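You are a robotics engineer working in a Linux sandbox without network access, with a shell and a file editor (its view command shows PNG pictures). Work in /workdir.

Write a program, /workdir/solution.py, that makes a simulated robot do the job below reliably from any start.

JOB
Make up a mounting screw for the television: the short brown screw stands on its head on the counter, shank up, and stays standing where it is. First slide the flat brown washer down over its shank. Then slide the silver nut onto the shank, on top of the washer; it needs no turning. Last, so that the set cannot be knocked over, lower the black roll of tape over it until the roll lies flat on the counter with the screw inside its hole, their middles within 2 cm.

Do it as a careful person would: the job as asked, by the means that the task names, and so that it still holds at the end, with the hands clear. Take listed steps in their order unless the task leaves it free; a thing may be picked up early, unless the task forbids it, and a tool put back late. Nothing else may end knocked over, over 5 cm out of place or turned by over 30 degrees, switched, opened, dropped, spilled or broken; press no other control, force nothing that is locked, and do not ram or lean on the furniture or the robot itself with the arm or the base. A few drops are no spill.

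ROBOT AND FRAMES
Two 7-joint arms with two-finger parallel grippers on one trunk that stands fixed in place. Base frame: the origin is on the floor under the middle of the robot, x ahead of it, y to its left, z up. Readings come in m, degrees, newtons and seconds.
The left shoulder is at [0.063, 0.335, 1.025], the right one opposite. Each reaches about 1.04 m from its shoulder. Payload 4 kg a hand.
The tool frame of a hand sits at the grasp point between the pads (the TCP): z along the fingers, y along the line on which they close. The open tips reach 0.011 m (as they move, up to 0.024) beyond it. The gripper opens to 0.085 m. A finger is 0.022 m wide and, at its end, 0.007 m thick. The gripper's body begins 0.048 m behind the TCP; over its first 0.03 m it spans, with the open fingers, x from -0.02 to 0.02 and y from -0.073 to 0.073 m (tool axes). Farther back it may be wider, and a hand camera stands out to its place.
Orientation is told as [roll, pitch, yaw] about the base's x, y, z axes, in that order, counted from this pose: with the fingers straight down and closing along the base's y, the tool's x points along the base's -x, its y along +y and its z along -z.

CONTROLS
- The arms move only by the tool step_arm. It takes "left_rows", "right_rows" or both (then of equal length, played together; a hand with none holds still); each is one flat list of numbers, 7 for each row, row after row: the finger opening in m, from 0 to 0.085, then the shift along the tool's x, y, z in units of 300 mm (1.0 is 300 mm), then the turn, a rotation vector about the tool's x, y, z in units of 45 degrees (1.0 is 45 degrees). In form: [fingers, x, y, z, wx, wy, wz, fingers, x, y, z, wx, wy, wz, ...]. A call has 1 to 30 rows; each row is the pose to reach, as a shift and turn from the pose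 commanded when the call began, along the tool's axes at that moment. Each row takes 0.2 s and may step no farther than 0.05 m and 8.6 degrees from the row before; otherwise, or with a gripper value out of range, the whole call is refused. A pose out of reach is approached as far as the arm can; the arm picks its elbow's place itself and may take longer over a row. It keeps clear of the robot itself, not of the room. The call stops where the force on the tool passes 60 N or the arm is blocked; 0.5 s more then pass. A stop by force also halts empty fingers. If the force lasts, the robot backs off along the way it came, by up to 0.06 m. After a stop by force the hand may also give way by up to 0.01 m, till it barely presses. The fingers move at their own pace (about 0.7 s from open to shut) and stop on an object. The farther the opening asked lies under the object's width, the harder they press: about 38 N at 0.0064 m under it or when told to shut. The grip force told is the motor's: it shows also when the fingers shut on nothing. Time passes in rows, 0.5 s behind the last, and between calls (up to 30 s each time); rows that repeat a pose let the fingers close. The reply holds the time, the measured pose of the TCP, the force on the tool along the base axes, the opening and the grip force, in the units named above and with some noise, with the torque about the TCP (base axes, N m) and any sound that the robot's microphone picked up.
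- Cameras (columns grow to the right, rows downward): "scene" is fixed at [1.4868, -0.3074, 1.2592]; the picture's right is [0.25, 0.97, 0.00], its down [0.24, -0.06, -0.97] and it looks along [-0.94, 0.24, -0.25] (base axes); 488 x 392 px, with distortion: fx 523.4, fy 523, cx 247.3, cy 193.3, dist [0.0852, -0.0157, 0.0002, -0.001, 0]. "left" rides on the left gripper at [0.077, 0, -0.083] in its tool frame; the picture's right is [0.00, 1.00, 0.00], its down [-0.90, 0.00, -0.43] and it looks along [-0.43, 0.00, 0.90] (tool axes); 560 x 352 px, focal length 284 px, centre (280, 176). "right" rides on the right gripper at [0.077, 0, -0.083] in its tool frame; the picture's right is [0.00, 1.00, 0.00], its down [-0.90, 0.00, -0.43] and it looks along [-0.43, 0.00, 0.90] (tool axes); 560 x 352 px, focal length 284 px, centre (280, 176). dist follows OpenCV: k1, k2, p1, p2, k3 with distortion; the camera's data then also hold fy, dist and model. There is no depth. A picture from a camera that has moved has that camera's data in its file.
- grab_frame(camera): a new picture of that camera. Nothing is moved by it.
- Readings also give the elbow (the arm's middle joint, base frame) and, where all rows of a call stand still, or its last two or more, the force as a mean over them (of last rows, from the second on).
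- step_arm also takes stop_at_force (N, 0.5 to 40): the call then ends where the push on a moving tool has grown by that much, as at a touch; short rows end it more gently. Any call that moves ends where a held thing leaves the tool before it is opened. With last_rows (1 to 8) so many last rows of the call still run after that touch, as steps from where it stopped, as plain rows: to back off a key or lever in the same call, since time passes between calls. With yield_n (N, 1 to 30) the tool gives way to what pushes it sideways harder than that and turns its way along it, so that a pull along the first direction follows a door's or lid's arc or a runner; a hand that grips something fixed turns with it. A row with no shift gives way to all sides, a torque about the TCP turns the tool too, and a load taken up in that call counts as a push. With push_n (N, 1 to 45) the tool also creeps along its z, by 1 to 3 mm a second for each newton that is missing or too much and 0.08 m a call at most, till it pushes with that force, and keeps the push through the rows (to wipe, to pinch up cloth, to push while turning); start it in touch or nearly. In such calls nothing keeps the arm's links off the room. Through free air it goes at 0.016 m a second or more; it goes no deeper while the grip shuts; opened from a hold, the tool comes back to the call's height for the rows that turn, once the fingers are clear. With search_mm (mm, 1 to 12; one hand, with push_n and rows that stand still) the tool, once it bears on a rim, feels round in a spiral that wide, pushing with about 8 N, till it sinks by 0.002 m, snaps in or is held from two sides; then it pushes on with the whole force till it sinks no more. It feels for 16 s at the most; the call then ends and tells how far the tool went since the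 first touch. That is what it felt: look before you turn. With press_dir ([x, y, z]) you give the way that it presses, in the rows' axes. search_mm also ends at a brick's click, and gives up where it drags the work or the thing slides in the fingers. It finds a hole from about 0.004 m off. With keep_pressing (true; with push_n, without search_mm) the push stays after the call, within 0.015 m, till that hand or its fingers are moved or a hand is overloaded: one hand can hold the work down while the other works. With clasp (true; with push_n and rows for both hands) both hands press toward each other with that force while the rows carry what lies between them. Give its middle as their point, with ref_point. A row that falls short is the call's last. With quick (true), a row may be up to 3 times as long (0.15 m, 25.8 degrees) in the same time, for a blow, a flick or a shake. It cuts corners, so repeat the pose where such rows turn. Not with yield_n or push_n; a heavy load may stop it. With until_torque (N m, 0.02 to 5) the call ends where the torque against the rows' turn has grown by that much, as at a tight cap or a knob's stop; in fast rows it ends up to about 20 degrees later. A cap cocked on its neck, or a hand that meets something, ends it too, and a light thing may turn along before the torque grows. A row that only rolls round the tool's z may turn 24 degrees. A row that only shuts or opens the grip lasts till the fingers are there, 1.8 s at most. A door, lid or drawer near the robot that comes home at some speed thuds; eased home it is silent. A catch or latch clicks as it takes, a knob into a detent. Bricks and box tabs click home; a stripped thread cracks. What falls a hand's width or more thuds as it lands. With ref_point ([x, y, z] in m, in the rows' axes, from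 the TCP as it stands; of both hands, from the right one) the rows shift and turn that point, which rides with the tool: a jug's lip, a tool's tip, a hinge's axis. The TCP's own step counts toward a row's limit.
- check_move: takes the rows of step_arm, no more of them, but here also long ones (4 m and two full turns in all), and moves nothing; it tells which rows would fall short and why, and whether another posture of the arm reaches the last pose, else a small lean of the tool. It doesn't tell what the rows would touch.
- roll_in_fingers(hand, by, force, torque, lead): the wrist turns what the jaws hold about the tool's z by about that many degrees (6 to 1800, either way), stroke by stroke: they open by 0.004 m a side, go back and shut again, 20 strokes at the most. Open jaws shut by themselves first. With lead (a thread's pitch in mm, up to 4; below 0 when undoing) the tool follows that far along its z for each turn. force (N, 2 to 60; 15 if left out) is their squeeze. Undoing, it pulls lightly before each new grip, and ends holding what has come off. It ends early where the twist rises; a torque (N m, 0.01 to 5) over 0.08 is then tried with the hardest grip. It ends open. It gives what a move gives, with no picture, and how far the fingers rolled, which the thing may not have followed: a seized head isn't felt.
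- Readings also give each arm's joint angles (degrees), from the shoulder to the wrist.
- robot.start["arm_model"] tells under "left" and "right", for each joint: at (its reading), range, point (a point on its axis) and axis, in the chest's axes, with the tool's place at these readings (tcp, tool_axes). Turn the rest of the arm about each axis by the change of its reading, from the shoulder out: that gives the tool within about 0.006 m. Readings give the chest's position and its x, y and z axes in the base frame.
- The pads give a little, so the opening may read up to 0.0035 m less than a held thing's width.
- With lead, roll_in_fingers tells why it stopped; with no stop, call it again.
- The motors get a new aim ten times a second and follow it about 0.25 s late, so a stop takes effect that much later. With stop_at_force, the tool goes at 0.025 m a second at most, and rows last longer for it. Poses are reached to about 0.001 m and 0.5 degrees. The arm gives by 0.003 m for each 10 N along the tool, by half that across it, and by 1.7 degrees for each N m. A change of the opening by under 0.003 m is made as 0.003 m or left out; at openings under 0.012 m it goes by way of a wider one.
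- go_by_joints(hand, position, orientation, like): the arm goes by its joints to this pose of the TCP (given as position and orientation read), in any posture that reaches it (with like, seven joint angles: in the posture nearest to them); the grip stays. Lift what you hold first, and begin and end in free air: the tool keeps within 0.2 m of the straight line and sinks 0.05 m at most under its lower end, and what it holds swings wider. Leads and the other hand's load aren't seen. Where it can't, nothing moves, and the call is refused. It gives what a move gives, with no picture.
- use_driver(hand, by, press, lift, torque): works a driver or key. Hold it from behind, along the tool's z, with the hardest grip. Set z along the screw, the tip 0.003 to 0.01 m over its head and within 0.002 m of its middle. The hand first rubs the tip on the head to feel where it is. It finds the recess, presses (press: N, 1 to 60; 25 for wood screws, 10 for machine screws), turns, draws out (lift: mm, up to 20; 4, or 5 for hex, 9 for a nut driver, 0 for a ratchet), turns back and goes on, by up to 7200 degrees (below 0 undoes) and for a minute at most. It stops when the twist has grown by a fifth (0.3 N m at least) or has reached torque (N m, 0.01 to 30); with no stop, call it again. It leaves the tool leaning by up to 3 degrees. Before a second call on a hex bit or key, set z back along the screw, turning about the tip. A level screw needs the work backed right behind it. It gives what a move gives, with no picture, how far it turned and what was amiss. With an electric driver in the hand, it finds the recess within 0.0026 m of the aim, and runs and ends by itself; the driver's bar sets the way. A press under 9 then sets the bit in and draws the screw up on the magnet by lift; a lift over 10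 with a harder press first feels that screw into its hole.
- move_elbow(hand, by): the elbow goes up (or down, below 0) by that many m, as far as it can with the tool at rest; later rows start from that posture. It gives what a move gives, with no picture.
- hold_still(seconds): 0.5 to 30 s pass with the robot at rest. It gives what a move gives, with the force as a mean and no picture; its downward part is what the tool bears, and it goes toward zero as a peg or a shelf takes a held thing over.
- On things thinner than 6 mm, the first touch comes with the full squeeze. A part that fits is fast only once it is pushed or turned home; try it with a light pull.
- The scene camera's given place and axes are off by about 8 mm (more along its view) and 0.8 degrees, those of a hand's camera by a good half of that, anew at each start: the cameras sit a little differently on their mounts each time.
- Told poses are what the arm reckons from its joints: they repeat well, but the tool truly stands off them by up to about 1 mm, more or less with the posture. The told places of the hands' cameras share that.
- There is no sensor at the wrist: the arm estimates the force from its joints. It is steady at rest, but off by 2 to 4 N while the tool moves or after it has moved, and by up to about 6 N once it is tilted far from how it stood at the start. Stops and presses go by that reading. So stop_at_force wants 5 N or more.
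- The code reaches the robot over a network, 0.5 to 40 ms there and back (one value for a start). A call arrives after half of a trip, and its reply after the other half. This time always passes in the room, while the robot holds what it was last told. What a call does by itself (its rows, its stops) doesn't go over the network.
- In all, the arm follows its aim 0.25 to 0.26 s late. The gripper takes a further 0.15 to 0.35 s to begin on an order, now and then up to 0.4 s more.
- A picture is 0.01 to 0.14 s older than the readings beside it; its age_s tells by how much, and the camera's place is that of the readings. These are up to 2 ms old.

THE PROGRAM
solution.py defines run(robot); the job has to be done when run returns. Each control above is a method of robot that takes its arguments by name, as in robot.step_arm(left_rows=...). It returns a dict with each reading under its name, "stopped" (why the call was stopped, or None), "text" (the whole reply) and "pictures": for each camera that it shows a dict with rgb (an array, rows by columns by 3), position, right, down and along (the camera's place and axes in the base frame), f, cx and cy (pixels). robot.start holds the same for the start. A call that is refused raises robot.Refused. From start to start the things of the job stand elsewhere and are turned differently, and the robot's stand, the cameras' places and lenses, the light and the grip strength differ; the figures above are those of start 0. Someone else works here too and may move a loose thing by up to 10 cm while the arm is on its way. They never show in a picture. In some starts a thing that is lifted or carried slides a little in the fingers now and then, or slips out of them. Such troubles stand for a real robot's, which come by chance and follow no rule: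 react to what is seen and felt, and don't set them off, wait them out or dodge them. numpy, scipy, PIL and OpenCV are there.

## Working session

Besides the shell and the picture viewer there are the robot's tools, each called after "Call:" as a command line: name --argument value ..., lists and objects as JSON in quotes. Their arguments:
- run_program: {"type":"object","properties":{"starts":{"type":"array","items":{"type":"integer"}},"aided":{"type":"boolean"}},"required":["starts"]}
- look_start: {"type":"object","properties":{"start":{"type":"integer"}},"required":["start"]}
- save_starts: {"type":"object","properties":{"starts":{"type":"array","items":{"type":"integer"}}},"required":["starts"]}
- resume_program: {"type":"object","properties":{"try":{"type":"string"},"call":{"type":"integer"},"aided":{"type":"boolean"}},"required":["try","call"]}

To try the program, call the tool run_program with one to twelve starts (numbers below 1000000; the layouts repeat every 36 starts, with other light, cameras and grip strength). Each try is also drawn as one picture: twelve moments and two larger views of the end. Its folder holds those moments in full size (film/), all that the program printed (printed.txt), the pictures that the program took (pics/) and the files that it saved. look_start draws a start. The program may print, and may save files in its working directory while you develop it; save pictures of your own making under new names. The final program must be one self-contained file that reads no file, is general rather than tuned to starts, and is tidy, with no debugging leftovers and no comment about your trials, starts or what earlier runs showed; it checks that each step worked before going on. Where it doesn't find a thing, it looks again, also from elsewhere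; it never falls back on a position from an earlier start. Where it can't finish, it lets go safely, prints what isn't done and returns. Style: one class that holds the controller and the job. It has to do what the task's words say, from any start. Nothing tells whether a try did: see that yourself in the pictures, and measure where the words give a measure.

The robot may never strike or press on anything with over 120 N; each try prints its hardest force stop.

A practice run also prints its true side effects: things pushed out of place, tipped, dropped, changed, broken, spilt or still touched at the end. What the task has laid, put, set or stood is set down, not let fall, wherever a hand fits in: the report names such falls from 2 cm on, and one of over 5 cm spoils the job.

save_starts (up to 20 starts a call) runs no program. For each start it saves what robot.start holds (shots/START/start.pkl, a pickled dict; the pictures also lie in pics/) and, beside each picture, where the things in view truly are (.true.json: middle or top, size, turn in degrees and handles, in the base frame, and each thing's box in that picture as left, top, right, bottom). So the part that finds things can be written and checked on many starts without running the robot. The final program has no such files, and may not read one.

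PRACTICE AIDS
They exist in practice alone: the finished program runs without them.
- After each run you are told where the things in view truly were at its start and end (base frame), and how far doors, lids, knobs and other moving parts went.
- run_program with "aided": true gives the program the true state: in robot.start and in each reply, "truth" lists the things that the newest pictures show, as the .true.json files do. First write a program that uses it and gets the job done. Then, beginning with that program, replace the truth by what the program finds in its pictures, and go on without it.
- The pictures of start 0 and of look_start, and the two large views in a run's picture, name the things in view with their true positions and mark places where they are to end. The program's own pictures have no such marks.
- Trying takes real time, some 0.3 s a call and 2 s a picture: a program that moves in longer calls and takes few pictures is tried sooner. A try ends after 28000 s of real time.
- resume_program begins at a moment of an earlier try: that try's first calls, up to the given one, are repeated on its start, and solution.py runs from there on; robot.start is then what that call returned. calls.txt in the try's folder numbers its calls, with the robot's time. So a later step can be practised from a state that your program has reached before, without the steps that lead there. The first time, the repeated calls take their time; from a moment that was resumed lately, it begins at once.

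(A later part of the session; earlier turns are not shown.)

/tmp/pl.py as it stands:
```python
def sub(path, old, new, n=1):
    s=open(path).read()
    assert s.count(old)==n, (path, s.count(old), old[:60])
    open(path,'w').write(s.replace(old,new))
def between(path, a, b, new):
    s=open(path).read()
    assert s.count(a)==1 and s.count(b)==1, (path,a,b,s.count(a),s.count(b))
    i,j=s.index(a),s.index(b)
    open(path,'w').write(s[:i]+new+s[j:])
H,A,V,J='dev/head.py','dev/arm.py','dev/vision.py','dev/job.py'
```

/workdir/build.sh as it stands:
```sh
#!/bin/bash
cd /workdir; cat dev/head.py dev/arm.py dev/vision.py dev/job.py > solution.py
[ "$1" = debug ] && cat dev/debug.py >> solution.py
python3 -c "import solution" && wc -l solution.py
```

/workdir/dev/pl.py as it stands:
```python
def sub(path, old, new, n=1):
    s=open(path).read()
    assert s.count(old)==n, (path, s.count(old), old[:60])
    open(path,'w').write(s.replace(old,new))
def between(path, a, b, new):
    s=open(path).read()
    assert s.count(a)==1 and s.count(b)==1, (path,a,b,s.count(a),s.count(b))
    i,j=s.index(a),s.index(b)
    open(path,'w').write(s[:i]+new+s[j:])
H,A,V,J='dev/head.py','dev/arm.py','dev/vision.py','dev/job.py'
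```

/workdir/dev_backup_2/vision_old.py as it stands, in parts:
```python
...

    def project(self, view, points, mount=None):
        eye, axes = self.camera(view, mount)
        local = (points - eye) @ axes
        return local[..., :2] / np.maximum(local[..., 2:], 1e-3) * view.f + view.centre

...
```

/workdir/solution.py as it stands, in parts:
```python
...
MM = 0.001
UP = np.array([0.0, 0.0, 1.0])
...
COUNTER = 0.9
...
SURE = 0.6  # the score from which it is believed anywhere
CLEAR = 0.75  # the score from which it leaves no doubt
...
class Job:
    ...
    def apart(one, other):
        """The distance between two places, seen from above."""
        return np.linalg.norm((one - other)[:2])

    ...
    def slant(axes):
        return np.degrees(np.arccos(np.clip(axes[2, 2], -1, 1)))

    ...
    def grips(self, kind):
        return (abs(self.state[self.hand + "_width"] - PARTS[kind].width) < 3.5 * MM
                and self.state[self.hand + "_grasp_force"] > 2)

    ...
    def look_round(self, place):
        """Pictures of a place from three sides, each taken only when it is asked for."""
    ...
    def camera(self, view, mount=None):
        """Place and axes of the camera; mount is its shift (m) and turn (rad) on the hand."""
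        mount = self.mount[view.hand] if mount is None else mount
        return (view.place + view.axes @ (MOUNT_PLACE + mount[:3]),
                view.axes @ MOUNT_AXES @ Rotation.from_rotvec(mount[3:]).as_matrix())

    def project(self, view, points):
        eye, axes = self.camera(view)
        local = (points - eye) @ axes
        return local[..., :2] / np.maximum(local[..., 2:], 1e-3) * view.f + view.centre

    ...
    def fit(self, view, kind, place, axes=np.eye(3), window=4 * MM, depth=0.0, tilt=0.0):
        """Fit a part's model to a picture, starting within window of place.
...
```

```bash
cd /workdir && cat dev/job.py
```

```text
    # ------------------------------------------------------------------ finding

    def note(self, view, kinds):
        """Keep the likely places of these parts that a picture shows."""
        for kind in kinds:
            self.hints[kind] += [found for found in self.detect(view, kind) if found.score > SURE - 0.1]

    def inspect(self, kind, place):
        """Look at a place from close by, and if need be from one side too. Gives the part's fit there, or None."""
        for swing in (0, 35):
            view = self.look_at(place, swing)
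            found = self.fit_on_counter(view, kind, place, 18 * MM)
            if found.score > SURE:
                return found
            self.note(view, [kind])
            if found.score < 0.35:
                break
        return None

    def find(self, kind):
        """Search the counter for a part till a close look shows it, beginning where it was seen last."""
        lookouts = [np.r_[spot, COUNTER] for spot in LOOKOUTS]
        last = self.places.pop(kind, None)
        if last is not None:
            lookouts = [last] + sorted(lookouts, key=lambda spot: np.linalg.norm(spot - last))
            self.hints[kind] = []
        screw = [] if kind == self.base else [self.places[self.base]]
        in_vain = []
        while True:
            hints = [hint for hint in self.hints[kind]
                     if sum(np.linalg.norm(hint.place - place) < 12 * MM for place in in_vain) <= (hint.score > CLEAR)]
            if hints and len(in_vain) < len(LOOKOUTS):
                hint = max(hints, key=lambda hint: hint.score)
                self.hints[kind] = [other for other in hints if np.linalg.norm(other.place - hint.place) > 12 * MM]
                self.use(self.best_hand(hint.place, *screw))
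                found = self.inspect(kind, hint.place)
                if found:
                    self.places[kind] = found.place
                    return found
                in_vain.append(hint.place)
                if hint.score > CLEAR:
                    lookouts.insert(0, hint.place)
            elif lookouts:
                self.use(self.best_hand(lookouts[0]))
                wanted = {kind, *(part for part in PARTS if part not in self.places)}
                self.note(self.look_over(lookouts.pop(0)), wanted)
            else:
                raise LookupError(f"the {kind} is nowhere to be seen")

    def find_fallen(self, kind, spot):
        """Look at a spot from all sides for a part that fell there. Gives its fit, or None."""
        self.use(self.best_hand(spot, self.places[self.base]))
        self.calibrate()
        return self.fit_fallen(list(self.look_round(spot)), kind, spot)

    def find_standing(self, kind, place):
        """Look for a part that stands on edge near the place where it fell. Gives its fit, or None."""
        spots = [self.places[self.base]]
        self.use(self.best_hand(place, *spots))
        for view in (self.look_over(place), *self.look_round(place)):
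            for spot in self.candidates(view, kind, standing=True)[:3]:
                if self.apart(spot, place) < 0.12 and all(self.apart(spot, other) > 15 * MM for other in spots):
                    spots.append(spot)
        return next(filter(None, (self.find_fallen(kind, spot) for spot in spots[1:] + spots[:1])), None)

    def calibrate(self):
        """Work out how the camera sits on the working hand, from pictures of the screw from all sides."""
        hand, place = self.hand, self.places[self.base]
        if hand in self.calibrated:
            return
        heading = self.bearing(place - SHOULDER[hand])
        self.rise(WORK_HEIGHT)
        fits = []
        for swing, ahead, aside, above in ((0, 0, 0, 60), (-70, 0, 0, 0), (-70, -70, 0, 0), (0, -30, 60, 0),
                                           (0, -30, -60, 0), (70, -70, 0, 0), (70, 0, 0, 0), (0, 0, 0, 0)):
            spot = place + self.turn("z", heading + swing) @ [ahead, aside, above] * MM
            lean = self.least_lean(hand, spot)
            self.move(spot + (45 + lean) * MM * UP, self.attitude(heading, lean) @ self.turn("z", -swing), grip=OPEN)
            fits.append(self.fit(self.look(), self.base, place, window=18 * MM, depth=20 * MM))
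        middle = 5.5 * MM * UP

        def errors(guess, good):
            misses = []
            for found in good:
                seen, expected = ((point + middle - eye) @ axes for point, (eye, axes) in (
                    (found.place, self.camera(found.view)), (np.r_[guess[6:], COUNTER], self.camera(found.view, guess[:6]))))
                misses += list((expected[:2] / expected[2] - seen[:2] / seen[2]) * found.view.f / 0.3)
            return np.r_[misses, guess[:3] / (6 * MM), guess[3:6] / 0.008]

        for _ in range(3):
            good = [found for found in fits if found.score > SURE]
            solved = least_squares(errors, np.r_[self.mount[hand], place[:2]], x_scale=MM, loss="soft_l1", args=(good,))
            self.mount[hand], place = solved.x[:6], np.r_[solved.x[6:], COUNTER]
            fits = [self.fit(found.view, self.base, place, window=0) for found in fits]
        if sum(found.score > SURE and np.linalg.norm(found.place - place) < MM for found in fits) < 6:
            self.mount[hand] = np.zeros(6)
            self.find(self.base)
            raise RuntimeError("the pictures of the screw disagree")
        self.places[self.base] = place
        self.calibrated.add(hand)

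    # ------------------------------------------------------------------ handling

    def stance(self, place, *leans):
        """The heading nearest to the arm's line with which the hand works at place with these leans."""
        line = self.bearing(place - SHOULDER[self.hand])
        return next((line + swing for swing in (0, 20, -20, 40, -40, 60, -60)
                     if all(self.reaches(self.hand, place, line + swing, lean) for lean in leans)), line)

    def plan_grasp(self, found):
        """Heading and lean that take a part by two flats, clear of the screw, and reach the screw as well."""
        part, screw = PARTS[found.kind], self.places[self.base]
        line = self.bearing(found.place - SHOULDER[self.hand])
        pitch = 60 if found.kind == "nut" else 15
        first = (self.flats(found) + 90 - line) % pitch if found.kind == "nut" else 0

        def lean_for(swing):
            return max(self.least_lean(self.hand, found.place, swing), self.least_lean(self.hand, screw))

        def effort(swing):
            x, y, _ = np.abs((screw - found.place) @ self.turn("z", line + swing))
            finger = np.array([FINGER_SIDE + 0.3 * MM * lean_for(swing), 6 * MM])
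            room = np.linalg.norm(np.maximum(np.abs([x, y - (part.width + part.spare) / 2 - 6 * MM]) - finger, 0))
            return abs(swing) + 3 * lean_for(swing) + 30 * max(RADIUS[self.base] + 6 * MM - room, 0) / MM

        swing = min((swing for swing in np.arange(first - 180, 180, pitch) if abs(swing) < 110), key=effort)
        return line + swing, min(lean_for(swing), 68)

    def grasp_point(self, kind, place, heading, lean):
        """The TCP's place when the fingers grip a part with their lowest corners on the counter."""
        tips = self.turn("z", heading) @ [min(0.7 * lean, 6.5) * MM, 0, FINGER_SIDE * np.sin(np.radians(lean))]
        return place + tips - self.attitude(heading, lean)[:, 2] * self.tip(PARTS[kind].width)

    def grasp(self, kind, place, heading, lean):
        """Feel for the counter round a part and shut the fingers on it. Gives the heading at which they hold it."""
        part = PARTS[kind]
        opening = part.width + part.spare
        point = self.grasp_point(kind, place, heading, lean)
        growth = (self.tip(part.width) - self.tip(opening)) * np.cos(np.radians(lean))
        self.move(point + (6 * MM - growth) * UP, speed=0.025, feel=True)
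        self.move(point - (growth + 8 * MM) * UP, speed=0.01, feel=True)
        floor = self.pose(self.hand)[0][2] + growth - point[2]
        if abs(floor) > 2.2 * MM:
            raise RuntimeError("the fingers did not come down on the counter")
        # A grip on two corners is wider than one on two flats, and lets the part swivel.
        for swing in part.swings:
            if swing:
                self.move(grip=opening, rest=3)
            self.move(self.grasp_point(kind, place, heading + swing, lean) + (floor + part.clearance) * UP,
                      self.attitude(heading + swing, lean))
            self.move(grip=part.width - SQUEEZE, rest=4)
            if self.state[self.hand + "_width"] < part.width + 0.2 * MM:
                break
        return heading + swing

    def pick(self, found):
        """Take a part that lies flat by its sides and lift it a little."""
        kind, part = found.kind, PARTS[found.kind]
        heading, lean = self.plan_grasp(found)
        self.move(self.grasp_point(kind, found.place, heading, lean) + CARRY_HEIGHT * UP,
                  self.attitude(heading, lean), grip=part.width + part.spare, rest=2)
        found = self.fit_on_counter(self.look(), kind, found.place, 6 * MM)
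        if found.score < LIKELY:
            raise RuntimeError("it is no longer where it was")
        heading = self.grasp(kind, found.place, heading, lean)
        if not self.grips(kind):
            raise RuntimeError("the fingers did not take it")
        view = self.look()
        gripped = self.fit(view, kind, found.place, found.axes, window=5 * MM)
        found = gripped if gripped.score > LIKELY else SimpleNamespace(view=view, place=found.place, axes=found.axes)
        # What lies close to the screw is drawn away first, lest its edge catch under the head.
        away = found.place - self.places[self.base]
        shift = away * max((RADIUS[kind] + RADIUS[self.base] + 8 * MM) / np.linalg.norm(away) - 1, 0)
        self.held = SimpleNamespace(kind=kind, home=found.place + shift, home_heading=heading, heading=heading,
                                    lean=lean)
        self.hold_as(found)
        if shift.any():
            self.carry(self.held.home + MM * UP, speed=0.02)
        self.carry(self.held.home + CARRY_HEIGHT * UP, speed=0.06)

    def hold_as(self, found):
        """Keep a fit of the held part as its pose in the hand."""
        self.held.place = found.view.axes.T @ (found.place - found.view.place)
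        self.held.axes = found.view.axes.T @ found.axes

    def held_pose(self):
        place, axes = self.pose(self.hand)
        return place + axes @ self.held.place, axes @ self.held.axes

    def carrying_pose(self, target, tilt=0.0):
        """The tool's pose with the middle of the held part's underside at target and its far side tilted up."""
        axes = self.attitude(self.held.heading, self.held.lean)
        upright = -self.attitude(self.held.heading, tilt)[:, 2]
        axes = Rotation.align_vectors(upright, axes @ self.held.axes[:, 2])[0].as_matrix() @ axes
        return target - axes @ self.held.place, axes

    def carry(self, target, tilt=0.0, **options):
        self.move(*self.carrying_pose(target, tilt), **options)

    def release(self, kind):
        """Open the fingers a little and draw them up and away."""
        if self.held:
            self.places[kind] = np.r_[self.held_pose()[0][:2], COUNTER]
            self.held = None
        self.move(grip=max(PARTS[kind].width + PARTS[kind].spare, self.grip[self.hand]), rest=4)
        self.rise(WORK_HEIGHT)

    def put_back(self, kind):
        """Set the part down where it was taken from, if it is still held, and get the fingers clear."""
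        with suppress(RuntimeError):
            if self.held:
                self.carry(np.r_[self.held_pose()[0][:2], COUNTER + CARRY_HEIGHT + 8 * MM], speed=0.03)
                self.held.heading = self.held.home_heading
                self.carry(self.held.home + (CARRY_HEIGHT + 8 * MM) * UP)
                self.carry(self.held.home - 6 * MM * UP, speed=0.012, feel=True)
        self.release(kind)

    def lay_flat(self, kind, found):
        """Lay a fallen part on the bare counter, unless it lies there already."""
        part, screw = PARTS[kind], self.places[self.base]
        tilt, gap = self.slant(found.axes), self.apart(found.middle, screw) - RADIUS[kind] - RADIUS[self.base]
        place = self.places[kind] = np.r_[found.middle[:2], COUNTER]
        if tilt < 10 and gap > -3 * MM:
            return
        if gap < 15 * MM:
            self.places[kind] = self.free_spot(self.look_at(screw), kind)
        # The fingers take it at the two ends of its level diameter, with their edges nearest to the screw.
        away, normal = found.middle - screw, found.axes[:, 2] * [1, 1, 0]
        outward = self.bearing(away if tilt < 10 else normal * np.sign(normal @ away))
        line, lean = self.bearing(place - SHOULDER[self.hand]), min(self.least_lean(self.hand, place), 60)
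        axes = self.attitude(line, lean) @ self.turn("z", 90 - (outward - line + 90) % 180)
        reach = self.tip(part.width)
        point = found.middle + self.turn("z", outward) @ [7 * MM, 0, -3 * MM] - axes[:, 2] * reach
        height = COUNTER + CARRY_HEIGHT + reach + RADIUS[kind] * np.sin(np.radians(tilt))
        self.rise(height + 15 * MM - COUNTER)
        self.move(np.r_[point[:2], height + 15 * MM], axes, grip=part.width + part.spare + 2 * MM)
        self.move(point, speed=0.025, feel=True)
        self.move(grip=part.width - SQUEEZE, rest=4)
        if abs(self.state[self.hand + "_width"] - part.width) < 5 * MM:
            self.move(np.r_[point[:2], height], speed=0.03)
            # What stood upright is set down at a slant, so that it topples.
            axes = self.attitude(line, lean + (0 if tilt < 75 else 45 if lean < 25 else -45))
            point = self.places[kind] - axes[:, 2] * reach
            self.move(np.r_[point[:2], height], axes, speed=0.1)
            self.move(point, speed=0.025, feel=True)
        self.release(kind)

    def measure_held(self, view):
        """Measure anew how the part sits in the fingers."""
        kind = self.held.kind
        found = self.fit(view, kind, *self.held_pose(), window=5 * MM, depth=4 * MM * (kind == "tape"), tilt=0.1)
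        if found.score < LIKELY or self.slant(found.axes) > 12:
            raise RuntimeError("it has shifted in the fingers")
        self.hold_as(found)

    def take_aim(self):
        """Hold the part just short of the screw and measure both in one picture. Gives the screw's place."""
        held, screw = self.held, self.places[self.base]
        entry = PARTS[held.kind].entry
        held.heading = self.stance(screw, *(held.lean + tilt for *_, tilt in entry))
        short = [-RADIUS[held.kind] - 16 * MM, 0, SHANK_TOP + (entry[0][2] + 2) * MM]
        self.carry(screw + self.turn("z", held.heading) @ short)
        view = self.look()
        self.measure_held(view)
        found = self.fit_on_counter(view, self.base, screw, 6 * MM)
        if found.score < SURE:
            self.put_back(held.kind)
            self.find(self.base)
            raise RuntimeError("the screw is no longer where it was")
        self.places[self.base] = found.place
        return found.place

    def enter(self, tip, entry):
        """Lead the held part's hole onto the tip of the shank. Tells whether it went on."""
        ahead = self.turn("z", self.held.heading)[:, 0]
        rows, *columns = np.transpose(entry)
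        path = zip(*(np.interp(np.arange(rows[-1] + 1), rows, column) for column in columns))
        poses = [self.carrying_pose(tip + (x * ahead + z * UP) * MM, tilt) for x, z, tilt in path]
        self.move(*poses[0], speed=0.03, rest=1)
        self.follow(poses[1:])
        return self.held_pose()[0][2] < tip[2] - 2 * MM

    def thread(self):
        """Lower the held part over the screw till it rests on its seat, and let go of it there."""
        kind, part = self.held.kind, PARTS[self.held.kind]
        for attempt in range(THREADINGS):
            screw = self.take_aim()
            # Later attempts spiral out round the measured place.
            spread = min(0.8 * part.play, 1.5 * MM) * np.sqrt(max(attempt - 1, 0))
            entered = self.enter(screw + self.turn("z", 137.5 * attempt) @ [spread, 0, SHANK_TOP], part.entry)
            over = np.r_[self.held_pose()[0][:2], COUNTER]
            if entered:
                for _ in range(2):
                    self.carry(over + (part.seat - 4 * MM) * UP, speed=0.008, feel=True)
                    if self.held_pose()[0][2] < COUNTER + part.seat + 2.5 * MM:
                        self.release(kind)
                        return
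            self.carry(over + (SHANK_TOP + (part.entry[0][2] + 2) * MM) * UP, speed=0.02)
        raise RuntimeError("it does not go over the shank")

    def is_seated(self, kind):
        """Whether a picture, from one side or another, shows the part level at its place round the screw."""
        part, screw = PARTS[kind], self.places[self.base]
        for view in self.look_round(screw):
            found = self.fit(view, part.seated, screw, window=part.play + 3 * MM, tilt=0.1 * (kind == "tape"))
            if found.score > SURE and self.slant(found.axes) < 4 and self.apart(found.place, screw) < part.play + 3 * MM:
                return True
        return False

    # ------------------------------------------------------------------ the job

    def locate(self, kind):
        """Find a part with a calibrated camera; one that fell and is not seen lying flat may stand on edge."""
        last = self.places.get(kind)
        try:
            found = self.find(kind)
        except LookupError:
            fallen = last is not None and self.find_standing(kind, last)
            if not fallen:
                raise
            self.lay_flat(kind, fallen)
            raise RuntimeError("it had to be laid flat") from None
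        if self.hand not in self.calibrated:
            self.calibrate()
            found = self.inspect(kind, found.place)
        if not found:
            raise RuntimeError("it is no longer where it was")
        return found

    def attempt(self, kind):
        """Take a part from wherever it is toward its seat. Tells whether it was already there."""
        screw = self.places[self.base]
        if kind in self.places and self.apart(self.places[kind], screw) < RADIUS[kind] + 20 * MM:
            if self.is_seated(kind):
                return True
            fallen = self.find_fallen(kind, screw)
            if fallen:
                self.lay_flat(kind, fallen)
        found = self.locate(kind)
        if self.apart(found.place, self.places[self.base]) > RADIUS[kind] + RADIUS[self.base] - 3 * MM:
            self.pick(found)
            self.thread()
        return False

    def fit_part(self, kind):
        """Bring one part onto the screw and see it there, starting over after any mishap."""
        for _ in range(ATTEMPTS):
            try:
                if self.attempt(kind):
                    return
            except RuntimeError as trouble:
                print(f"{kind}: {trouble}")
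                self.put_back(kind)
        raise LookupError(f"no way was found to bring the {kind} onto the screw")

    def work(self):
        """Do the whole job, and say what is left of it if it cannot be finished."""
        to_do = list(PARTS)
        try:
            for hand in SHOULDER:
                view = self.make_view(hand, self.robot.start["pictures"][hand], *self.pose(hand), OPEN)
                self.note(view, ["screw", *PARTS])
            self.get_ready()
            self.find("screw")
            while to_do:
                self.fit_part(to_do[0])
                if to_do.pop(0) == "washer":
                    self.base = "stack"
                    self.places["stack"] = self.places["washer"]
            if self.is_seated("nut"):
                print("Done: washer and nut are on the screw, and the tape lies round it.")
            else:
                print("Not confirmed: the nut is not seen on the screw inside the tape.")
        except (LookupError, self.robot.Refused) as trouble:
            print(f"Not done: {', '.join(to_do)} not in place; {trouble}")
        if self.hand:
            with suppress(self.robot.Refused):
                if self.held:
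                    self.put_back(self.held.kind)
                self.park()


def run(robot):
    Job(robot).work()
```

```bash
cd /workdir && cat dev/vision.py
```

```text
    # ------------------------------------------------------------------ pictures

    def make_view(self, hand, picture, place, axes, gap):
        """Bundle a hand camera's picture with the pose and the opening that the tool had for it."""
        image = cv2.GaussianBlur(picture["rgb"].astype(np.float32), (0, 0), 0.6)
        red, blue = image[::4, ::4, 0], image[::4, ::4, 2]
        bright = red >= np.median(red)
        return SimpleNamespace(
            hand=hand, image=image, place=place, axes=axes, gap=gap, f=picture["f"],
            centre=np.array([picture["cx"], picture["cy"]]) - 0.5,
            tint=float(np.median(blue[bright] / (red[bright] + 1))))

    def camera(self, view, mount=None):
        """Place and axes of the camera; mount is its shift (m) and turn (rad) on the hand."""
        mount = self.mount[view.hand] if mount is None else mount
        return (view.place + view.axes @ (MOUNT_PLACE + mount[:3]),
                view.axes @ MOUNT_AXES @ Rotation.from_rotvec(mount[3:]).as_matrix())

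    def project(self, view, points):
        eye, axes = self.camera(view)
        local = (points - eye) @ axes
        return local[..., :2] / np.maximum(local[..., 2:], 1e-3) * view.f + view.centre

    def in_sight(self, view, points):
        """Which points lie within the picture and not behind a finger."""
        pixels = self.project(view, points)
        seen = ((pixels > 3) & (pixels < np.array(view.image.shape[1::-1]) - 4)).all(-1)
        eye = MOUNT_PLACE + self.mount[view.hand][:3]
        rays = (points - view.place) @ view.axes - eye
        for side in (FINGER_SIDE, 0.0, -FINGER_SIDE):
            share = np.minimum((eye[0] - side) / np.maximum(-rays[..., :1], 1e-6), 1)
            x, y, z = np.moveaxis(eye + share * rays, -1, 0)
            beyond = np.abs(y) - view.gap / 2
            seen &= (x > FINGER_SIDE + MM) | (z > self.tip(view.gap) + 2 * MM) | (beyond < -MM) | (beyond > 0.03)
        return seen

    @staticmethod
    def sample(image, pixels):
        flat = pixels.reshape(-1, pixels.shape[-2], 2).astype(np.float32)
        colours = cv2.remap(image, flat, None, cv2.INTER_LINEAR, borderMode=cv2.BORDER_REPLICATE)
        return colours.reshape(pixels.shape[:-1] + (3,))

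    @staticmethod
    def model(kind, eye, tint):
        """The edges that a part shows to an eye, in mm from the middle of its underside.

        Each is (points, which of them show, the colour change on crossing outward).
        """
        angle = np.arange(90) * 2 * np.pi / 90
        bearing = np.arctan2(eye[1], eye[0])
        facing, aside = np.cos(angle - bearing), np.abs(np.sin(angle - bearing))
        everywhere = np.ones(angle.size, bool)
        off_brown = np.array([-0.35 * tint, 0.0, 1.0]) * 2.3
        off_grey = np.array([tint, 0.0, -1.0]) * 3.0
        lighter = np.full(3, 0.4)

        def ring(radius, near, far):
            wall_shows = facing * np.hypot(eye[0], eye[1]) > radius
            return np.c_[radius * np.cos(angle), radius * np.sin(angle), np.where(wall_shows, near, far)]

        def not_behind(radius, half_width):
            return (facing > 0) | (radius * aside > half_width)

        def shank():
            side = np.array([-np.sin(bearing), np.cos(bearing), 0.0]) * 2.5
            rise = np.linspace(8.0, 20.5, 14)[:, None] * UP
            for points in (rise[::-1] - side, rise + side):
                behind = points + (points - eye) * ((points[:, 2] - 5.33) / (eye[2] - points[:, 2]))[:, None]
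                yield points, np.hypot(behind[:, 0], behind[:, 1]) > 11.5, off_brown

        rim = 13.16 + 0.305 * np.cos(10 * angle)
        if kind == "washer":
            return [(ring(rim, 0.4, 1.8), everywhere, off_brown),
                    (ring(2.8, 2.5, 0.5)[::3], (aside < 0.8)[::3], -off_brown)]
        if kind == "stack":
            return [(ring(rim, 0.4, 1.8) + UP * PARTS["washer"].seat / MM, not_behind(rim, 8.0), off_brown)]
        if kind == "screw":
            head = 10.46 + 0.23 * np.cos(10 * angle)
            return [(ring(head, 3.76, 5.33), not_behind(head, 4.0), off_brown), *shank()]
        hexagon, bore = ring(8.5 + 0.4 * np.cos(6 * angle), 7.6, 7.6), ring(4.1, 8.0, 8.0)
        on_washer = UP * PARTS["nut"].seat / MM
        if kind == "nut":
            return [(hexagon, everywhere, off_grey), (bore, everywhere, 0.3 * lighter - off_grey)]
        if kind == "topped":
            return [(hexagon + on_washer, everywhere, (off_grey - lighter) / 2),
                    (bore + on_washer, everywhere, lighter)]
        if kind == "tipped":  # of its sides only the uppermost looks silver; the others mirror the counter
            square = np.c_[np.sin(angle), np.cos(angle)]
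            square /= np.abs(square).max(1, keepdims=True)
            upper_side = np.c_[np.full(angle.size, -8.3), 4.6 * square[:, 0], 4.0 + 3.7 * square[:, 1]]
            return [(upper_side, everywhere, off_grey), (bore[::2], everywhere[::2], lighter)]
        return [(ring(31.0, 0.5, 19.0), everywhere, lighter), (ring(20.45, 19.0, 19.0), everywhere, -lighter)]

    def trace(self, view, kind, place, axes):
        """The model's edge points in sight, with their pixels, normals and colour changes; None if few are."""
        eye = axes.T @ (self.camera(view)[0] - place) / MM
        rows = []
        for points, shown, change in self.model(kind, eye, view.tint):
            pixels = self.project(view, place + points * MM @ axes.T)
            along = np.gradient(pixels, axis=0)
            normals = np.c_[-along[:, 1], along[:, 0]] / (np.hypot(*along.T)[:, None] + 1e-9)
            rows.append(np.c_[points * MM, pixels, normals, np.tile(change, (len(points), 1))][shown])
        rows = np.vstack(rows)
        seen = self.in_sight(view, place + rows[:, :3] @ axes.T)
        return np.split(rows[seen], [3, 5, 7], axis=1) if seen.mean() > 0.55 else None

    def contrast(self, view, pixels, normals, change):
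        """The colour step across the normals, and the same measured against the brightness there."""
        outer = self.sample(view.image, pixels + 0.75 * normals)
        inner = self.sample(view.image, pixels - 0.75 * normals)
        step = ((outer - inner) * change).sum(-1)
        return step, step / ((outer + inner).mean(-1) / 2 + 20)

    def merit(self, view, pixels, normals, change):
        return np.tanh(self.contrast(view, pixels, normals, change)[1] / 0.25).mean(-1)

    def find_edges(self, view, pixels, normals, change, reach):
        """For each model point, how far along its normal the picture's edge lies, and how strong it is."""
        offsets = np.arange(-reach - 0.5, reach + 0.51, 0.25)
        step, strength = self.contrast(view, pixels + offsets[:, None, None] * normals, normals, change)
        columns = np.arange(len(pixels))
        best = np.argmax((strength * (1 - 0.3 * (offsets[:, None] / reach) ** 2))[1:-1], axis=0) + 1
        for _ in range(3):
            climb = np.argmax([step[best + k, columns] for k in (-1, 0, 1)], axis=0) - 1
            best = np.clip(best + climb, 1, len(offsets) - 2)
        low, top, high = (step[best + k, columns] for k in (-1, 0, 1))
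        between = np.clip((high - low) / (2 * np.maximum(2 * top - low - high, 1e-6)), -1, 1)
        return offsets[best] + 0.25 * between, strength[best, columns]

    def search(self, view, kind, place, axes, window, depth):
        """The best place for a model on a grid within window, and within depth up or down."""
        edges = self.trace(view, kind, place, axes)
        if not edges:
            return place
        pixels, normals, change = (column[::2] for column in edges[1:])
        eye = self.camera(view)[0]
        scale = view.f / np.linalg.norm(place - eye)
        stride = min(1.2 * MM, 1.2 / scale)
        steps = np.arange(-(window // stride), window // stride + 1) * stride
        places = place + np.stack(np.meshgrid(steps, steps, 0.0), -1).reshape(-1, 3)
        zoom_step = 1.5 / (RADIUS[kind] * scale)
        count = round(depth / (eye[2] - place[2]) / zoom_step)
        zooms = 1 + np.arange(-count, count + 1) * zoom_step
        middles, outline = self.project(view, places)[:, None], pixels - self.project(view, place)
        merits = np.array([self.merit(view, middles + outline * zoom, normals, change) for zoom in zooms])
        zoom, spot = np.unravel_index(np.argmax(merits), merits.shape)
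        return eye + (places[spot] - eye) / zooms[zoom]

    def fit(self, view, kind, place, axes=np.eye(3), window=4 * MM, depth=0.0, tilt=0.0):
        """Fit a part's model to a picture, starting within window of place.

        It may also rise or sink by about depth (m) and tip by about tilt (rad).
        The score is the share of its edges that were found.
        """
        result = SimpleNamespace(kind=kind, view=view, place=place, axes=axes, score=0.0)
        place = self.search(view, kind, place, axes, window, depth)
        scale = view.f / np.linalg.norm(place - self.camera(view)[0])
        freedom = np.array([1.0, 1.0, depth, tilt, tilt, 1.0, BLEED])
        total = np.zeros(7)
        for stage, reach in enumerate((3.0, 2.0, 1.5, 1.25, 1.0, 2.0)):
            if stage == 1 and kind in LOBES:
                turns = [axes @ self.turn("z", 360 / LOBES[kind] * k / 8) for k in range(8)]
                traces = [self.trace(view, kind, place, turned) for turned in turns]
                axes = turns[np.argmax([self.merit(view, *edges[1:]) if edges else -1 for edges in traces])]
            edges = self.trace(view, kind, place, axes)
            if not edges:
                return result
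            points, pixels, normals, change = edges
            darker = -np.sign(change.sum(1))
            offset, strength = self.find_edges(
                view, pixels + (darker * total[6] * BLEED)[:, None] * normals, normals, change, reach)
            hits = np.clip(strength / 0.06 - 0.5, 0, 1) * (np.abs(offset) < 0.5 + 0.2 * MM * scale)
            found = SimpleNamespace(kind=kind, view=view, place=place, axes=axes, score=float(hits.mean()))
            arms = points @ axes.T
            motions = [np.broadcast_to(a, arms.shape) for a in np.eye(3)] + [np.cross(a, arms) for a in np.eye(3)]
            slopes = [((self.project(view, place + arms + 1e-5 * m) - pixels) * normals).sum(1) / 1e-5 for m in motions]
            slopes = np.array(slopes + [darker]).T * freedom
            step = np.zeros(7)
            for _ in range(4):
                weight = np.clip(strength / 0.2, 0, 1) / (1 + ((offset - slopes @ step) / (0.3 * reach)) ** 2) ** 2
                weighted = slopes.T * weight
                step = np.linalg.solve(weighted @ slopes + np.eye(7), weighted @ offset - total)
            total += step
            place = place + (step * freedom)[:3]
            axes = Rotation.from_rotvec((step * freedom)[3:6]).as_matrix() @ axes
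        return found

    def candidates(self, view, kind, standing=False):
        """Places where the picture shows a spot of the part's colour and size, as it lies flat or stands on edge."""
        height = {"screw": 5, "stack": 7, "washer": 1, "nut": 8, "tape": 15}[kind] * MM
        eye, axes = self.camera(view)
        extent = min(1.4 * (eye[2] - COUNTER), 0.45)
        middle = eye + axes[:, 2] * (COUNTER - eye[2]) / axes[2, 2]
        # The picture is redrawn from above, with ten cells to the part's radius.
        steps = np.arange(-extent, extent, RADIUS[kind] / 10)
        level = COUNTER + (15 * MM if standing else height)
        grid = np.stack(np.broadcast_arrays(middle[0] + steps[:, None], middle[1] + steps, level), -1)
        top = self.sample(view.image, self.project(view, grid))
        ground = cv2.medianBlur(np.clip(top, 0, 255).astype(np.uint8), 55).astype(np.float32)
        red, _, blue = np.moveaxis(np.log((top + 8) / (ground + 8)), -1, 0)
        if kind == "nut":
            likeness = np.clip((blue - red) / 0.2, -1, 1)
        elif kind == "tape":
            likeness = np.clip(-red / 0.7, 0, 1) - np.clip((red - blue) / 0.3, 0, 1)
        else:
            likeness = np.minimum(np.clip(-blue / 0.6, 0, 1), np.clip((red - blue) / 0.15, 0, 1))
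        distance = np.hypot(*np.mgrid[-17:18, -17:18])

        def mean(image, inner, outer):
            band = (distance >= inner) & (distance < outer)
            return cv2.filter2D(image, -1, band / band.sum())

        body = (0, 4.5) if standing else (6.5, 9.5) if kind in ("tape", "stack") else (3, 9.5)
        response = mean(likeness, *body) - mean(np.abs(likeness), 12, 17)
        if kind == "nut" and not standing:
            response = response / 2 + np.minimum(mean(blue, 5.5, 8.5) - mean(blue, 0, 3.5), 1) / 2
        near, far = TAPE_AREA if kind == "tape" else PARTS_AREA
        response *= self.in_sight(view, grid) & ((grid[..., :2] > near) & (grid[..., :2] < far)).all(-1)
        peaks = (response == cv2.dilate(response, np.ones((15, 15)))) & (response > 0.12)
        return [np.r_[place[:2], COUNTER] for place in grid[peaks][np.argsort(-response[peaks])[:5]]]

    def fit_on_counter(self, view, kind, place, window):
        """Fit a part that lies on the counter; a fit at the wrong scale loses its score."""
        found = self.fit(view, kind, place, window=window, depth=2 * MM if view.hand in self.calibrated else 20 * MM)
        eye = self.camera(view)[0]
        found.score *= np.exp(-((found.place[2] - COUNTER) / (eye[2] - COUNTER) / 0.2) ** 6)
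        if kind == "screw" and found.score > 0.3:
            beneath = eye + (found.place - eye) * (COUNTER - eye[2]) / (found.place[2] - eye[2])
            found.score *= self.fit_on_counter(view, "washer", beneath, 5 * MM).score < 0.7
        found.place = np.r_[found.place[:2], COUNTER]
        return found

    def flats(self, found):
        """The direction that one of the nut's sides faces, in degrees; a streak on its top runs to each."""
        angle = np.arange(120) * 2 * np.pi / 120
        circles = np.array([np.c_[r * np.cos(angle), r * np.sin(angle), np.full(120, 7.9)] for r in (5.5, 6.2, 6.9, 7.4)])
        shade = np.log(self.sample(found.view.image, self.project(found.view, found.place + circles * MM)) + 20)
        shade = shade.mean((0, 2))
        streaks = np.abs(2 * shade - np.roll(shade, 4) - np.roll(shade, -4))
        return np.degrees(np.angle(streaks @ np.exp(6j * angle))) / 6

    def detect(self, view, kind):
        """Fits of the part at the picture's candidates, the best first."""
        fits = [self.fit_on_counter(view, kind, place, 0.3 * RADIUS[kind]) for place in self.candidates(view, kind)]
        return sorted(fits, key=lambda found: -found.score)

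    def fit_tilted(self, view, kind, middle, axes, window, tilt=0.0):
        """Fit a part in any attitude, given by its middle; its two faces are alike, so the one in view is on top."""
        if axes[:, 2] @ (self.camera(view)[0] - middle) < 0:
            axes = axes @ self.turn("x", 180)
        half = axes[:, 2] * PARTS[kind].height / 2
        model = "tipped" if kind == "nut" and abs(axes[2, 2]) < 0.1 else kind
        found = self.fit(view, model, middle - half, axes, window, depth=0.01 * tilt, tilt=tilt * (model == kind))
        found.middle = found.place + found.axes[:, 2] * PARTS[kind].height / 2
        return found

    def fit_fallen(self, views, kind, spot):
        """The pose on which pictures from several sides agree best, for a part that fell near spot.

        It may lie or stand on the counter or on the screw's head, lean on the screw, or hang on its tip.
        """
        part, screw = PARTS[kind], self.places[self.base]
        starts = []
        for tilt, step in ((0, 360), (18, 30), (38, 30), (60, 30), (90, 20)):
            for direction in range(0, 180 if tilt == 90 else 360, step):
                axes = self.turn("z", direction) @ self.turn("y", tilt)
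                middle = spot + (part.width * np.sin(np.radians(tilt)) + part.height * axes[2, 2]) / 2 * UP
                starts.append((middle, axes, RADIUS[kind] + 18 * MM))
                if self.apart(spot, screw) < 20 * MM:
                    starts.append((middle + part.seat * UP, axes, 15 * MM) if tilt % 90 == 0 else
                                  (screw + (SHANK_TOP + part.height / 2 - 2 * MM) * UP, axes, 6 * MM))
        guesses = []
        for view in views:
            sight = self.camera(view)[0] - spot
            fits = [self.fit_tilted(view, kind, *start, tilt=0.1) for start in starts
                    if abs(start[1][:, 2] @ sight) > 0.25 * np.linalg.norm(sight)]
            # What seems to be in the very place of the screw is the screw.
            fits = [found for found in fits
                    if self.apart(found.middle, screw) > 7 * MM or found.middle[2] > COUNTER + 16 * MM]
            guesses += sorted(fits, key=lambda found: -found.score)[:4]
        for guess in guesses:
            guess.score = np.mean([self.fit_tilted(view, kind, guess.middle, guess.axes, 0).score for view in views])
        return max((guess for guess in guesses if guess.score > SURE - 0.1), key=lambda guess: guess.score, default=None)

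    def free_spot(self, view, kind):
        """The place beside the screw, and not toward the counter's edge, where a picture shows the barest counter."""
        disc = np.mgrid[-12:13, -12:13, 0:1].reshape(3, -1).T / 12
        disc = disc[np.linalg.norm(disc, axis=1) <= 1] * (RADIUS[kind] + 12 * MM)

        def clutter(spot):
            shade = np.log(self.sample(view.image, self.project(view, spot + disc)) + 20)
            return shade.std(0).mean() - 0.3 * self.in_sight(view, spot + disc).mean()

        away = [self.turn("z", direction) @ [RADIUS[kind] + 34 * MM, 0, 0] for direction in range(-90, 91, 30)]
        return min(self.places[self.base] + away, key=clutter)
```

```bash
cd /workdir && cp -r dev dev_backup_3 && cat > /tmp/p7.py <<'EOF'
exec(open('/workdir/dev/pl.py').read())
sub(V,'''        circles = np.array([np.c_[r * np.cos(angle), r * np.sin(angle), np.full(120, 7.9)] for r in (5.5, 6.2, 6.9, 7.4)])
''','''        circle = np.c_[np.cos(angle), np.sin(angle), np.zeros(120)]
        circles = np.array([radius * circle + 7.9 * UP for radius in (5.5, 6.2, 6.9, 7.4)])
''')
sub(V,'''        return max((guess for guess in guesses if guess.score > SURE - 0.1), key=lambda guess: guess.score, default=None)
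''','''        guesses = [guess for guess in guesses if guess.score > SURE - 0.1]
        return max(guesses, key=lambda guess: guess.score, default=None)
''')
sub(J,'''            misses = []
            for found in good:
                seen, expected = ((point + middle - eye) @ axes for point, (eye, axes) in (
                    (found.place, self.camera(found.view)), (np.r_[guess[6:], COUNTER], self.camera(found.view, guess[:6]))))
                misses += list((expected[:2] / expected[2] - seen[:2] / seen[2]) * found.view.f / 0.3)
            return np.r_[misses, guess[:3] / (6 * MM), guess[3:6] / 0.008]
''','''            misses = [self.project(found.view, np.r_[guess[6:], COUNTER] + middle, guess[:6])
                      - self.project(found.view, found.place + middle) for found in good]
            return np.r_[np.ravel(misses) / 0.3, guess[:3] / (6 * MM), guess[3:6] / 0.008]
''')
sub(V,'''    def project(self, view, points):
        eye, axes = self.camera(view)
''','''    def project(self, view, points, mount=None):
        eye, axes = self.camera(view, mount)
''')
sub(J,'''        for view in self.look_round(screw):
            found = self.fit(view, part.seated, screw, window=part.play + 3 * MM, tilt=0.1 * (kind == "tape"))
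            if found.score > SURE and self.slant(found.axes) < 4 and self.apart(found.place, screw) < part.play + 3 * MM:
''','''        leeway = part.play + 3 * MM
        for view in self.look_round(screw):
            found = self.fit(view, part.seated, screw, window=leeway, tilt=0.1 * (kind == "tape"))
            if found.score > SURE and self.slant(found.axes) < 4 and self.apart(found.place, screw) < leeway:
''')
sub(J,'''        if abs(self.state[self.hand + "_width"] - part.width) < 5 * MM:
''','''        if self.grips(kind):
''')
sub(J,'''self.places["stack"] = self.places["washer"]''','''self.places["stack"] = self.places["screw"]''')
sub(J,'''        in_vain = []
        while True:
            hints = [hint for hint in self.hints[kind]
                     if sum(np.linalg.norm(hint.place - place) < 12 * MM for place in in_vain) <= (hint.score > CLEAR)]
            if hints''','''        in_vain = []

        def worth_a_look(hint):
            return sum(self.apart(hint.place, place) < 12 * MM for place in in_vain) < (2 if hint.score > CLEAR else 1)

        while True:
            hints = list(filter(worth_a_look, self.hints[kind]))
            if hints''')
sub(J,'''if np.linalg.norm(other.place - hint.place) > 12 * MM]''','''if self.apart(other.place, hint.place) > 12 * MM]''')
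EOF
python3 /tmp/p7.py && ./build.sh && awk 'length>120{print FILENAME": "FNR": "length}' solution.py; cat dev/debug.py dev/exp7.py; cat lg.sh summ.py; ls runs | tail -20
```

```text
921 solution.py


import pickle,traceback
def run(robot):
    np.set_printoptions(suppress=True,precision=2,linewidth=220)
    j=Job(robot); views=[]; log=open('log.txt','w'); ctx=[]; last={}
    def L(*a): print(f"{j.state['t']:6.1f}",'  '*len(ctx),*a,file=log,flush=True)
    gf=robot.grab_frame
    moves=[]
    def rec(name,k):
        r=getattr(robot,name)(**k); moves.append((name,k,{a:b for a,b in r.items() if a not in ('pictures','truth')},'/'.join(ctx),j.hand)); return r
    class R:
        start=robot.start; Refused=robot.Refused
        def __getattr__(s,n): return getattr(robot,n)
        def step_arm(s,**k): return rec('step_arm',k)
        def go_by_joints(s,**k): return rec('go_by_joints',k)
        def hold_still(s,**k): return rec('hold_still',k)
        def grab_frame(s,camera):
            r=gf(camera=camera); p,A=j.pose(camera)
            views.append(dict(r['pictures'][camera],p=p,R=A,hand=camera,width=j.state[camera+'_width'],truth=r.get('truth',[]),tag='/'.join(ctx),mount=j.mount[camera].copy(),held=j.held and dict(vars(j.held)),t=j.state['t']))
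            T={t['name'].split()[-1]:(t['centre'],t.get('tilt')) for t in r.get('truth',[]) if t['name'].split()[-1] in RADIUS}
            ch={k:v for k,v in T.items() if last.get(k)!=v}; last.update(T)
            L('PIC',len(views)-1,camera,ch or ''); return r
    j.robot=R()
    def wrap(name,show=None,quiet=False):
        f=getattr(j,name)
        def g(*a,**k):
            if not quiet: L(name,*[x for x in a if isinstance(x,(str,np.ndarray))]); ctx.append(name)
            try: r=f(*a,**k)
            finally:
                if not quiet: ctx.pop()
            if show: show(r,*a,**k)
            return r
        setattr(j,name,g)
    for n in ('find','locate','lay_flat','find_standing','find_fallen','inspect','pick','take_aim','thread','put_back','release','look_over','park'): wrap(n)
    wrap('is_seated',lambda r,*a:L('seated',r))
    wrap('calibrate',lambda r:L('mount',j.mount[j.hand][:3]*1000,np.degrees(j.mount[j.hand][3:]),j.places[j.base]*1000))
    wrap('plan_grasp',lambda r,f:L('grasp',j.hand,np.array(r)),True)
    wrap('hold_as',lambda r,f:L('held',j.held.place*1000,'tilt',np.degrees(f.axes[:2,2]),'w',j.state[j.hand+'_width'],j.state[j.hand+'_grasp_force']),True)
    wrap('note',lambda r,v,ks:L('hints',{k:[(round(float(h.score),2),h.place[:2].round(3).tolist()) for h in j.hints[k]] for k in ks}),True)
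    wrap('detect',quiet=True); det=j.detect; mute=[0]
    def det2(*a):
        mute[0]=1
        try: return det(*a)
        finally: mute[0]=0
    j.detect=det2
    fa=j.fit_fallen
    def fa2(*a):
        mute[0]=1
        try: r=fa(*a)
        finally: mute[0]=0
        L('fallen none') if not r else L('fallen',r.kind,round(r.score,2),(r.middle-j.places[j.base])*1000,'tilt',round(j.slant(r.axes)),'dir',round(j.bearing(r.axes[:,2]))); return r
    j.fit_fallen=fa2
    wrap('fit',lambda r,*a,**k:mute[0] or L('fit',r.kind,r.place*1000,round(r.score,2)),True)
    fo=j.follow
    def follow(poses,feel=False):
        h=j.hand; place=poses[-1][0]; held=j.held
        try: fo(poses,feel)
        finally:
            r=j.state['stopped']
            if r or feel or 'enter' in ctx or np.linalg.norm(j.pose(h)[0]-place)>.003 or (held and not j.held):
                L('move',(j.pose(h)[0]-place)*1000, 'part-screw' if j.held else '',(j.held_pose()[0]-j.places[j.base])*1000 if j.held else '',j.state[h+'_wrist_force'],j.state[h+'_width'],(r or '')[:90])
    j.follow=follow
    wrap('grasp',lambda r,*a:L('gripped',round(r-a[2]),j.state[j.hand+'_width'],j.state[j.hand+'_wrist_force']))
    wrap('enter',lambda r,*a:L('entered',r))
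    import builtins
    globals()['print']=lambda *a,**k:(builtins.print(*a,**k),None if k else L('***',*a))
    try: j.work()
    except Exception: traceback.print_exc(); L(traceback.format_exc())
    pickle.dump(views,open('frames.pkl','wb')); pickle.dump(moves,open('moves.pkl','wb'))

# practice only: let parts go over the screw, and leave the recovery to the program
_enter=Job.enter
def enter(self,tip,entry):
    kind=self.held.kind; n=self.__dict__.setdefault('drops',{}); n[kind]=n.get(kind,0)+1
    if n[kind]>DROPS.get(kind,0): return _enter(self,tip,entry)
    rng=self.__dict__.setdefault('rng',np.random.default_rng(int(tip[0]*1e6)))
    part=PARTS[kind]; ahead=self.turn('z',self.held.heading)[:,0]; x,z,tilt=entry[0][1:]
    u=rng.uniform(.25,1.25 if kind=='washer' else 1.0); start=-RADIUS[kind]/MM-16; v=min(u,1)
    self.carry(tip+ahead*(start+(x-start)*v)*MM+(z+2-2*v)*MM*UP,tilt*v,speed=.03)
    if u>1: self.carry(tip+ahead*(-2+rng.uniform(0,2.5))*MM+rng.uniform(0,2)*MM*UP,tilt,speed=.02)
    self.release(kind)
    self.look_at(self.places[self.base]); T={t['name'].split()[-1]:t for t in self.robot.grab_frame(camera=self.hand)['truth']}
    t=T.get(kind); print('DROP',kind,round(u,2),'->',t and ((np.array(t['centre'])-self.places[self.base])*1000).round(),t and t['tilt'],'screw tilt',T.get('screw',{}).get('tilt'))
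    raise RuntimeError('dropped')
Job.enter=enter
#!/bin/bash
# compact log
awk '/ calibrate$/{c=1} / mount /{c=0} !(c && (/fit /||/PIC [0-9]+ (left|right) $/))' $1/log.txt | sed -e 's/stopped in row \([0-9]*\) ([a-z ]*): the force on the tool changed.*/TOUCH r\1/' -e 's/  */ /g' | cut -c1-${2:-170}
import sys,glob,re,pickle,numpy as np
for d in sorted(glob.glob(sys.argv[1])):
    L=open(d+'/log.txt').read(); ev=[]
    for l in L.split('\n'):
        m=re.search(r'gripped (\S+) (\S+)',l)
        if m: ev.append(f'g{m[1]}:{float(m[2])*1000:.1f}')
        m=re.search(r'locate (\w+)',l)
        if m and 'File' not in l: ev.append('|'+m[1][0].upper())
        if ' lay_flat' in l and 'File' not in l: ev.append('LAYFLAT')
        if 'entered' in l: ev.append('in' if 'True' in l else 'BLOCKED')
        if 'seated True' in l: ev.append('ok')
        if 'seated False' in l: ev.append('NOTSEATED')
        if ' look_over' in l: ev.append('lo')
        if '***' in l: ev.append('['+l.split('***')[1].strip()[:40]+']')
        if 'Error' in l and 'raise' not in l and '***' not in l: ev.append(l.strip()[:60])
    print(d.split('/')[-1],' '.join(ev))
026_start108
026_start109
026_start110
026_start111
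027_start110
027_start13
028_start0
028_start10
028_start101
028_start103
028_start13
028_start17
029_start100
029_start108
029_start16
029_start18
029_start27
029_start34
029_start7
029_start8
```

```bash
cd /workdir && ./build.sh debug
```

```text
991 solution.py
```

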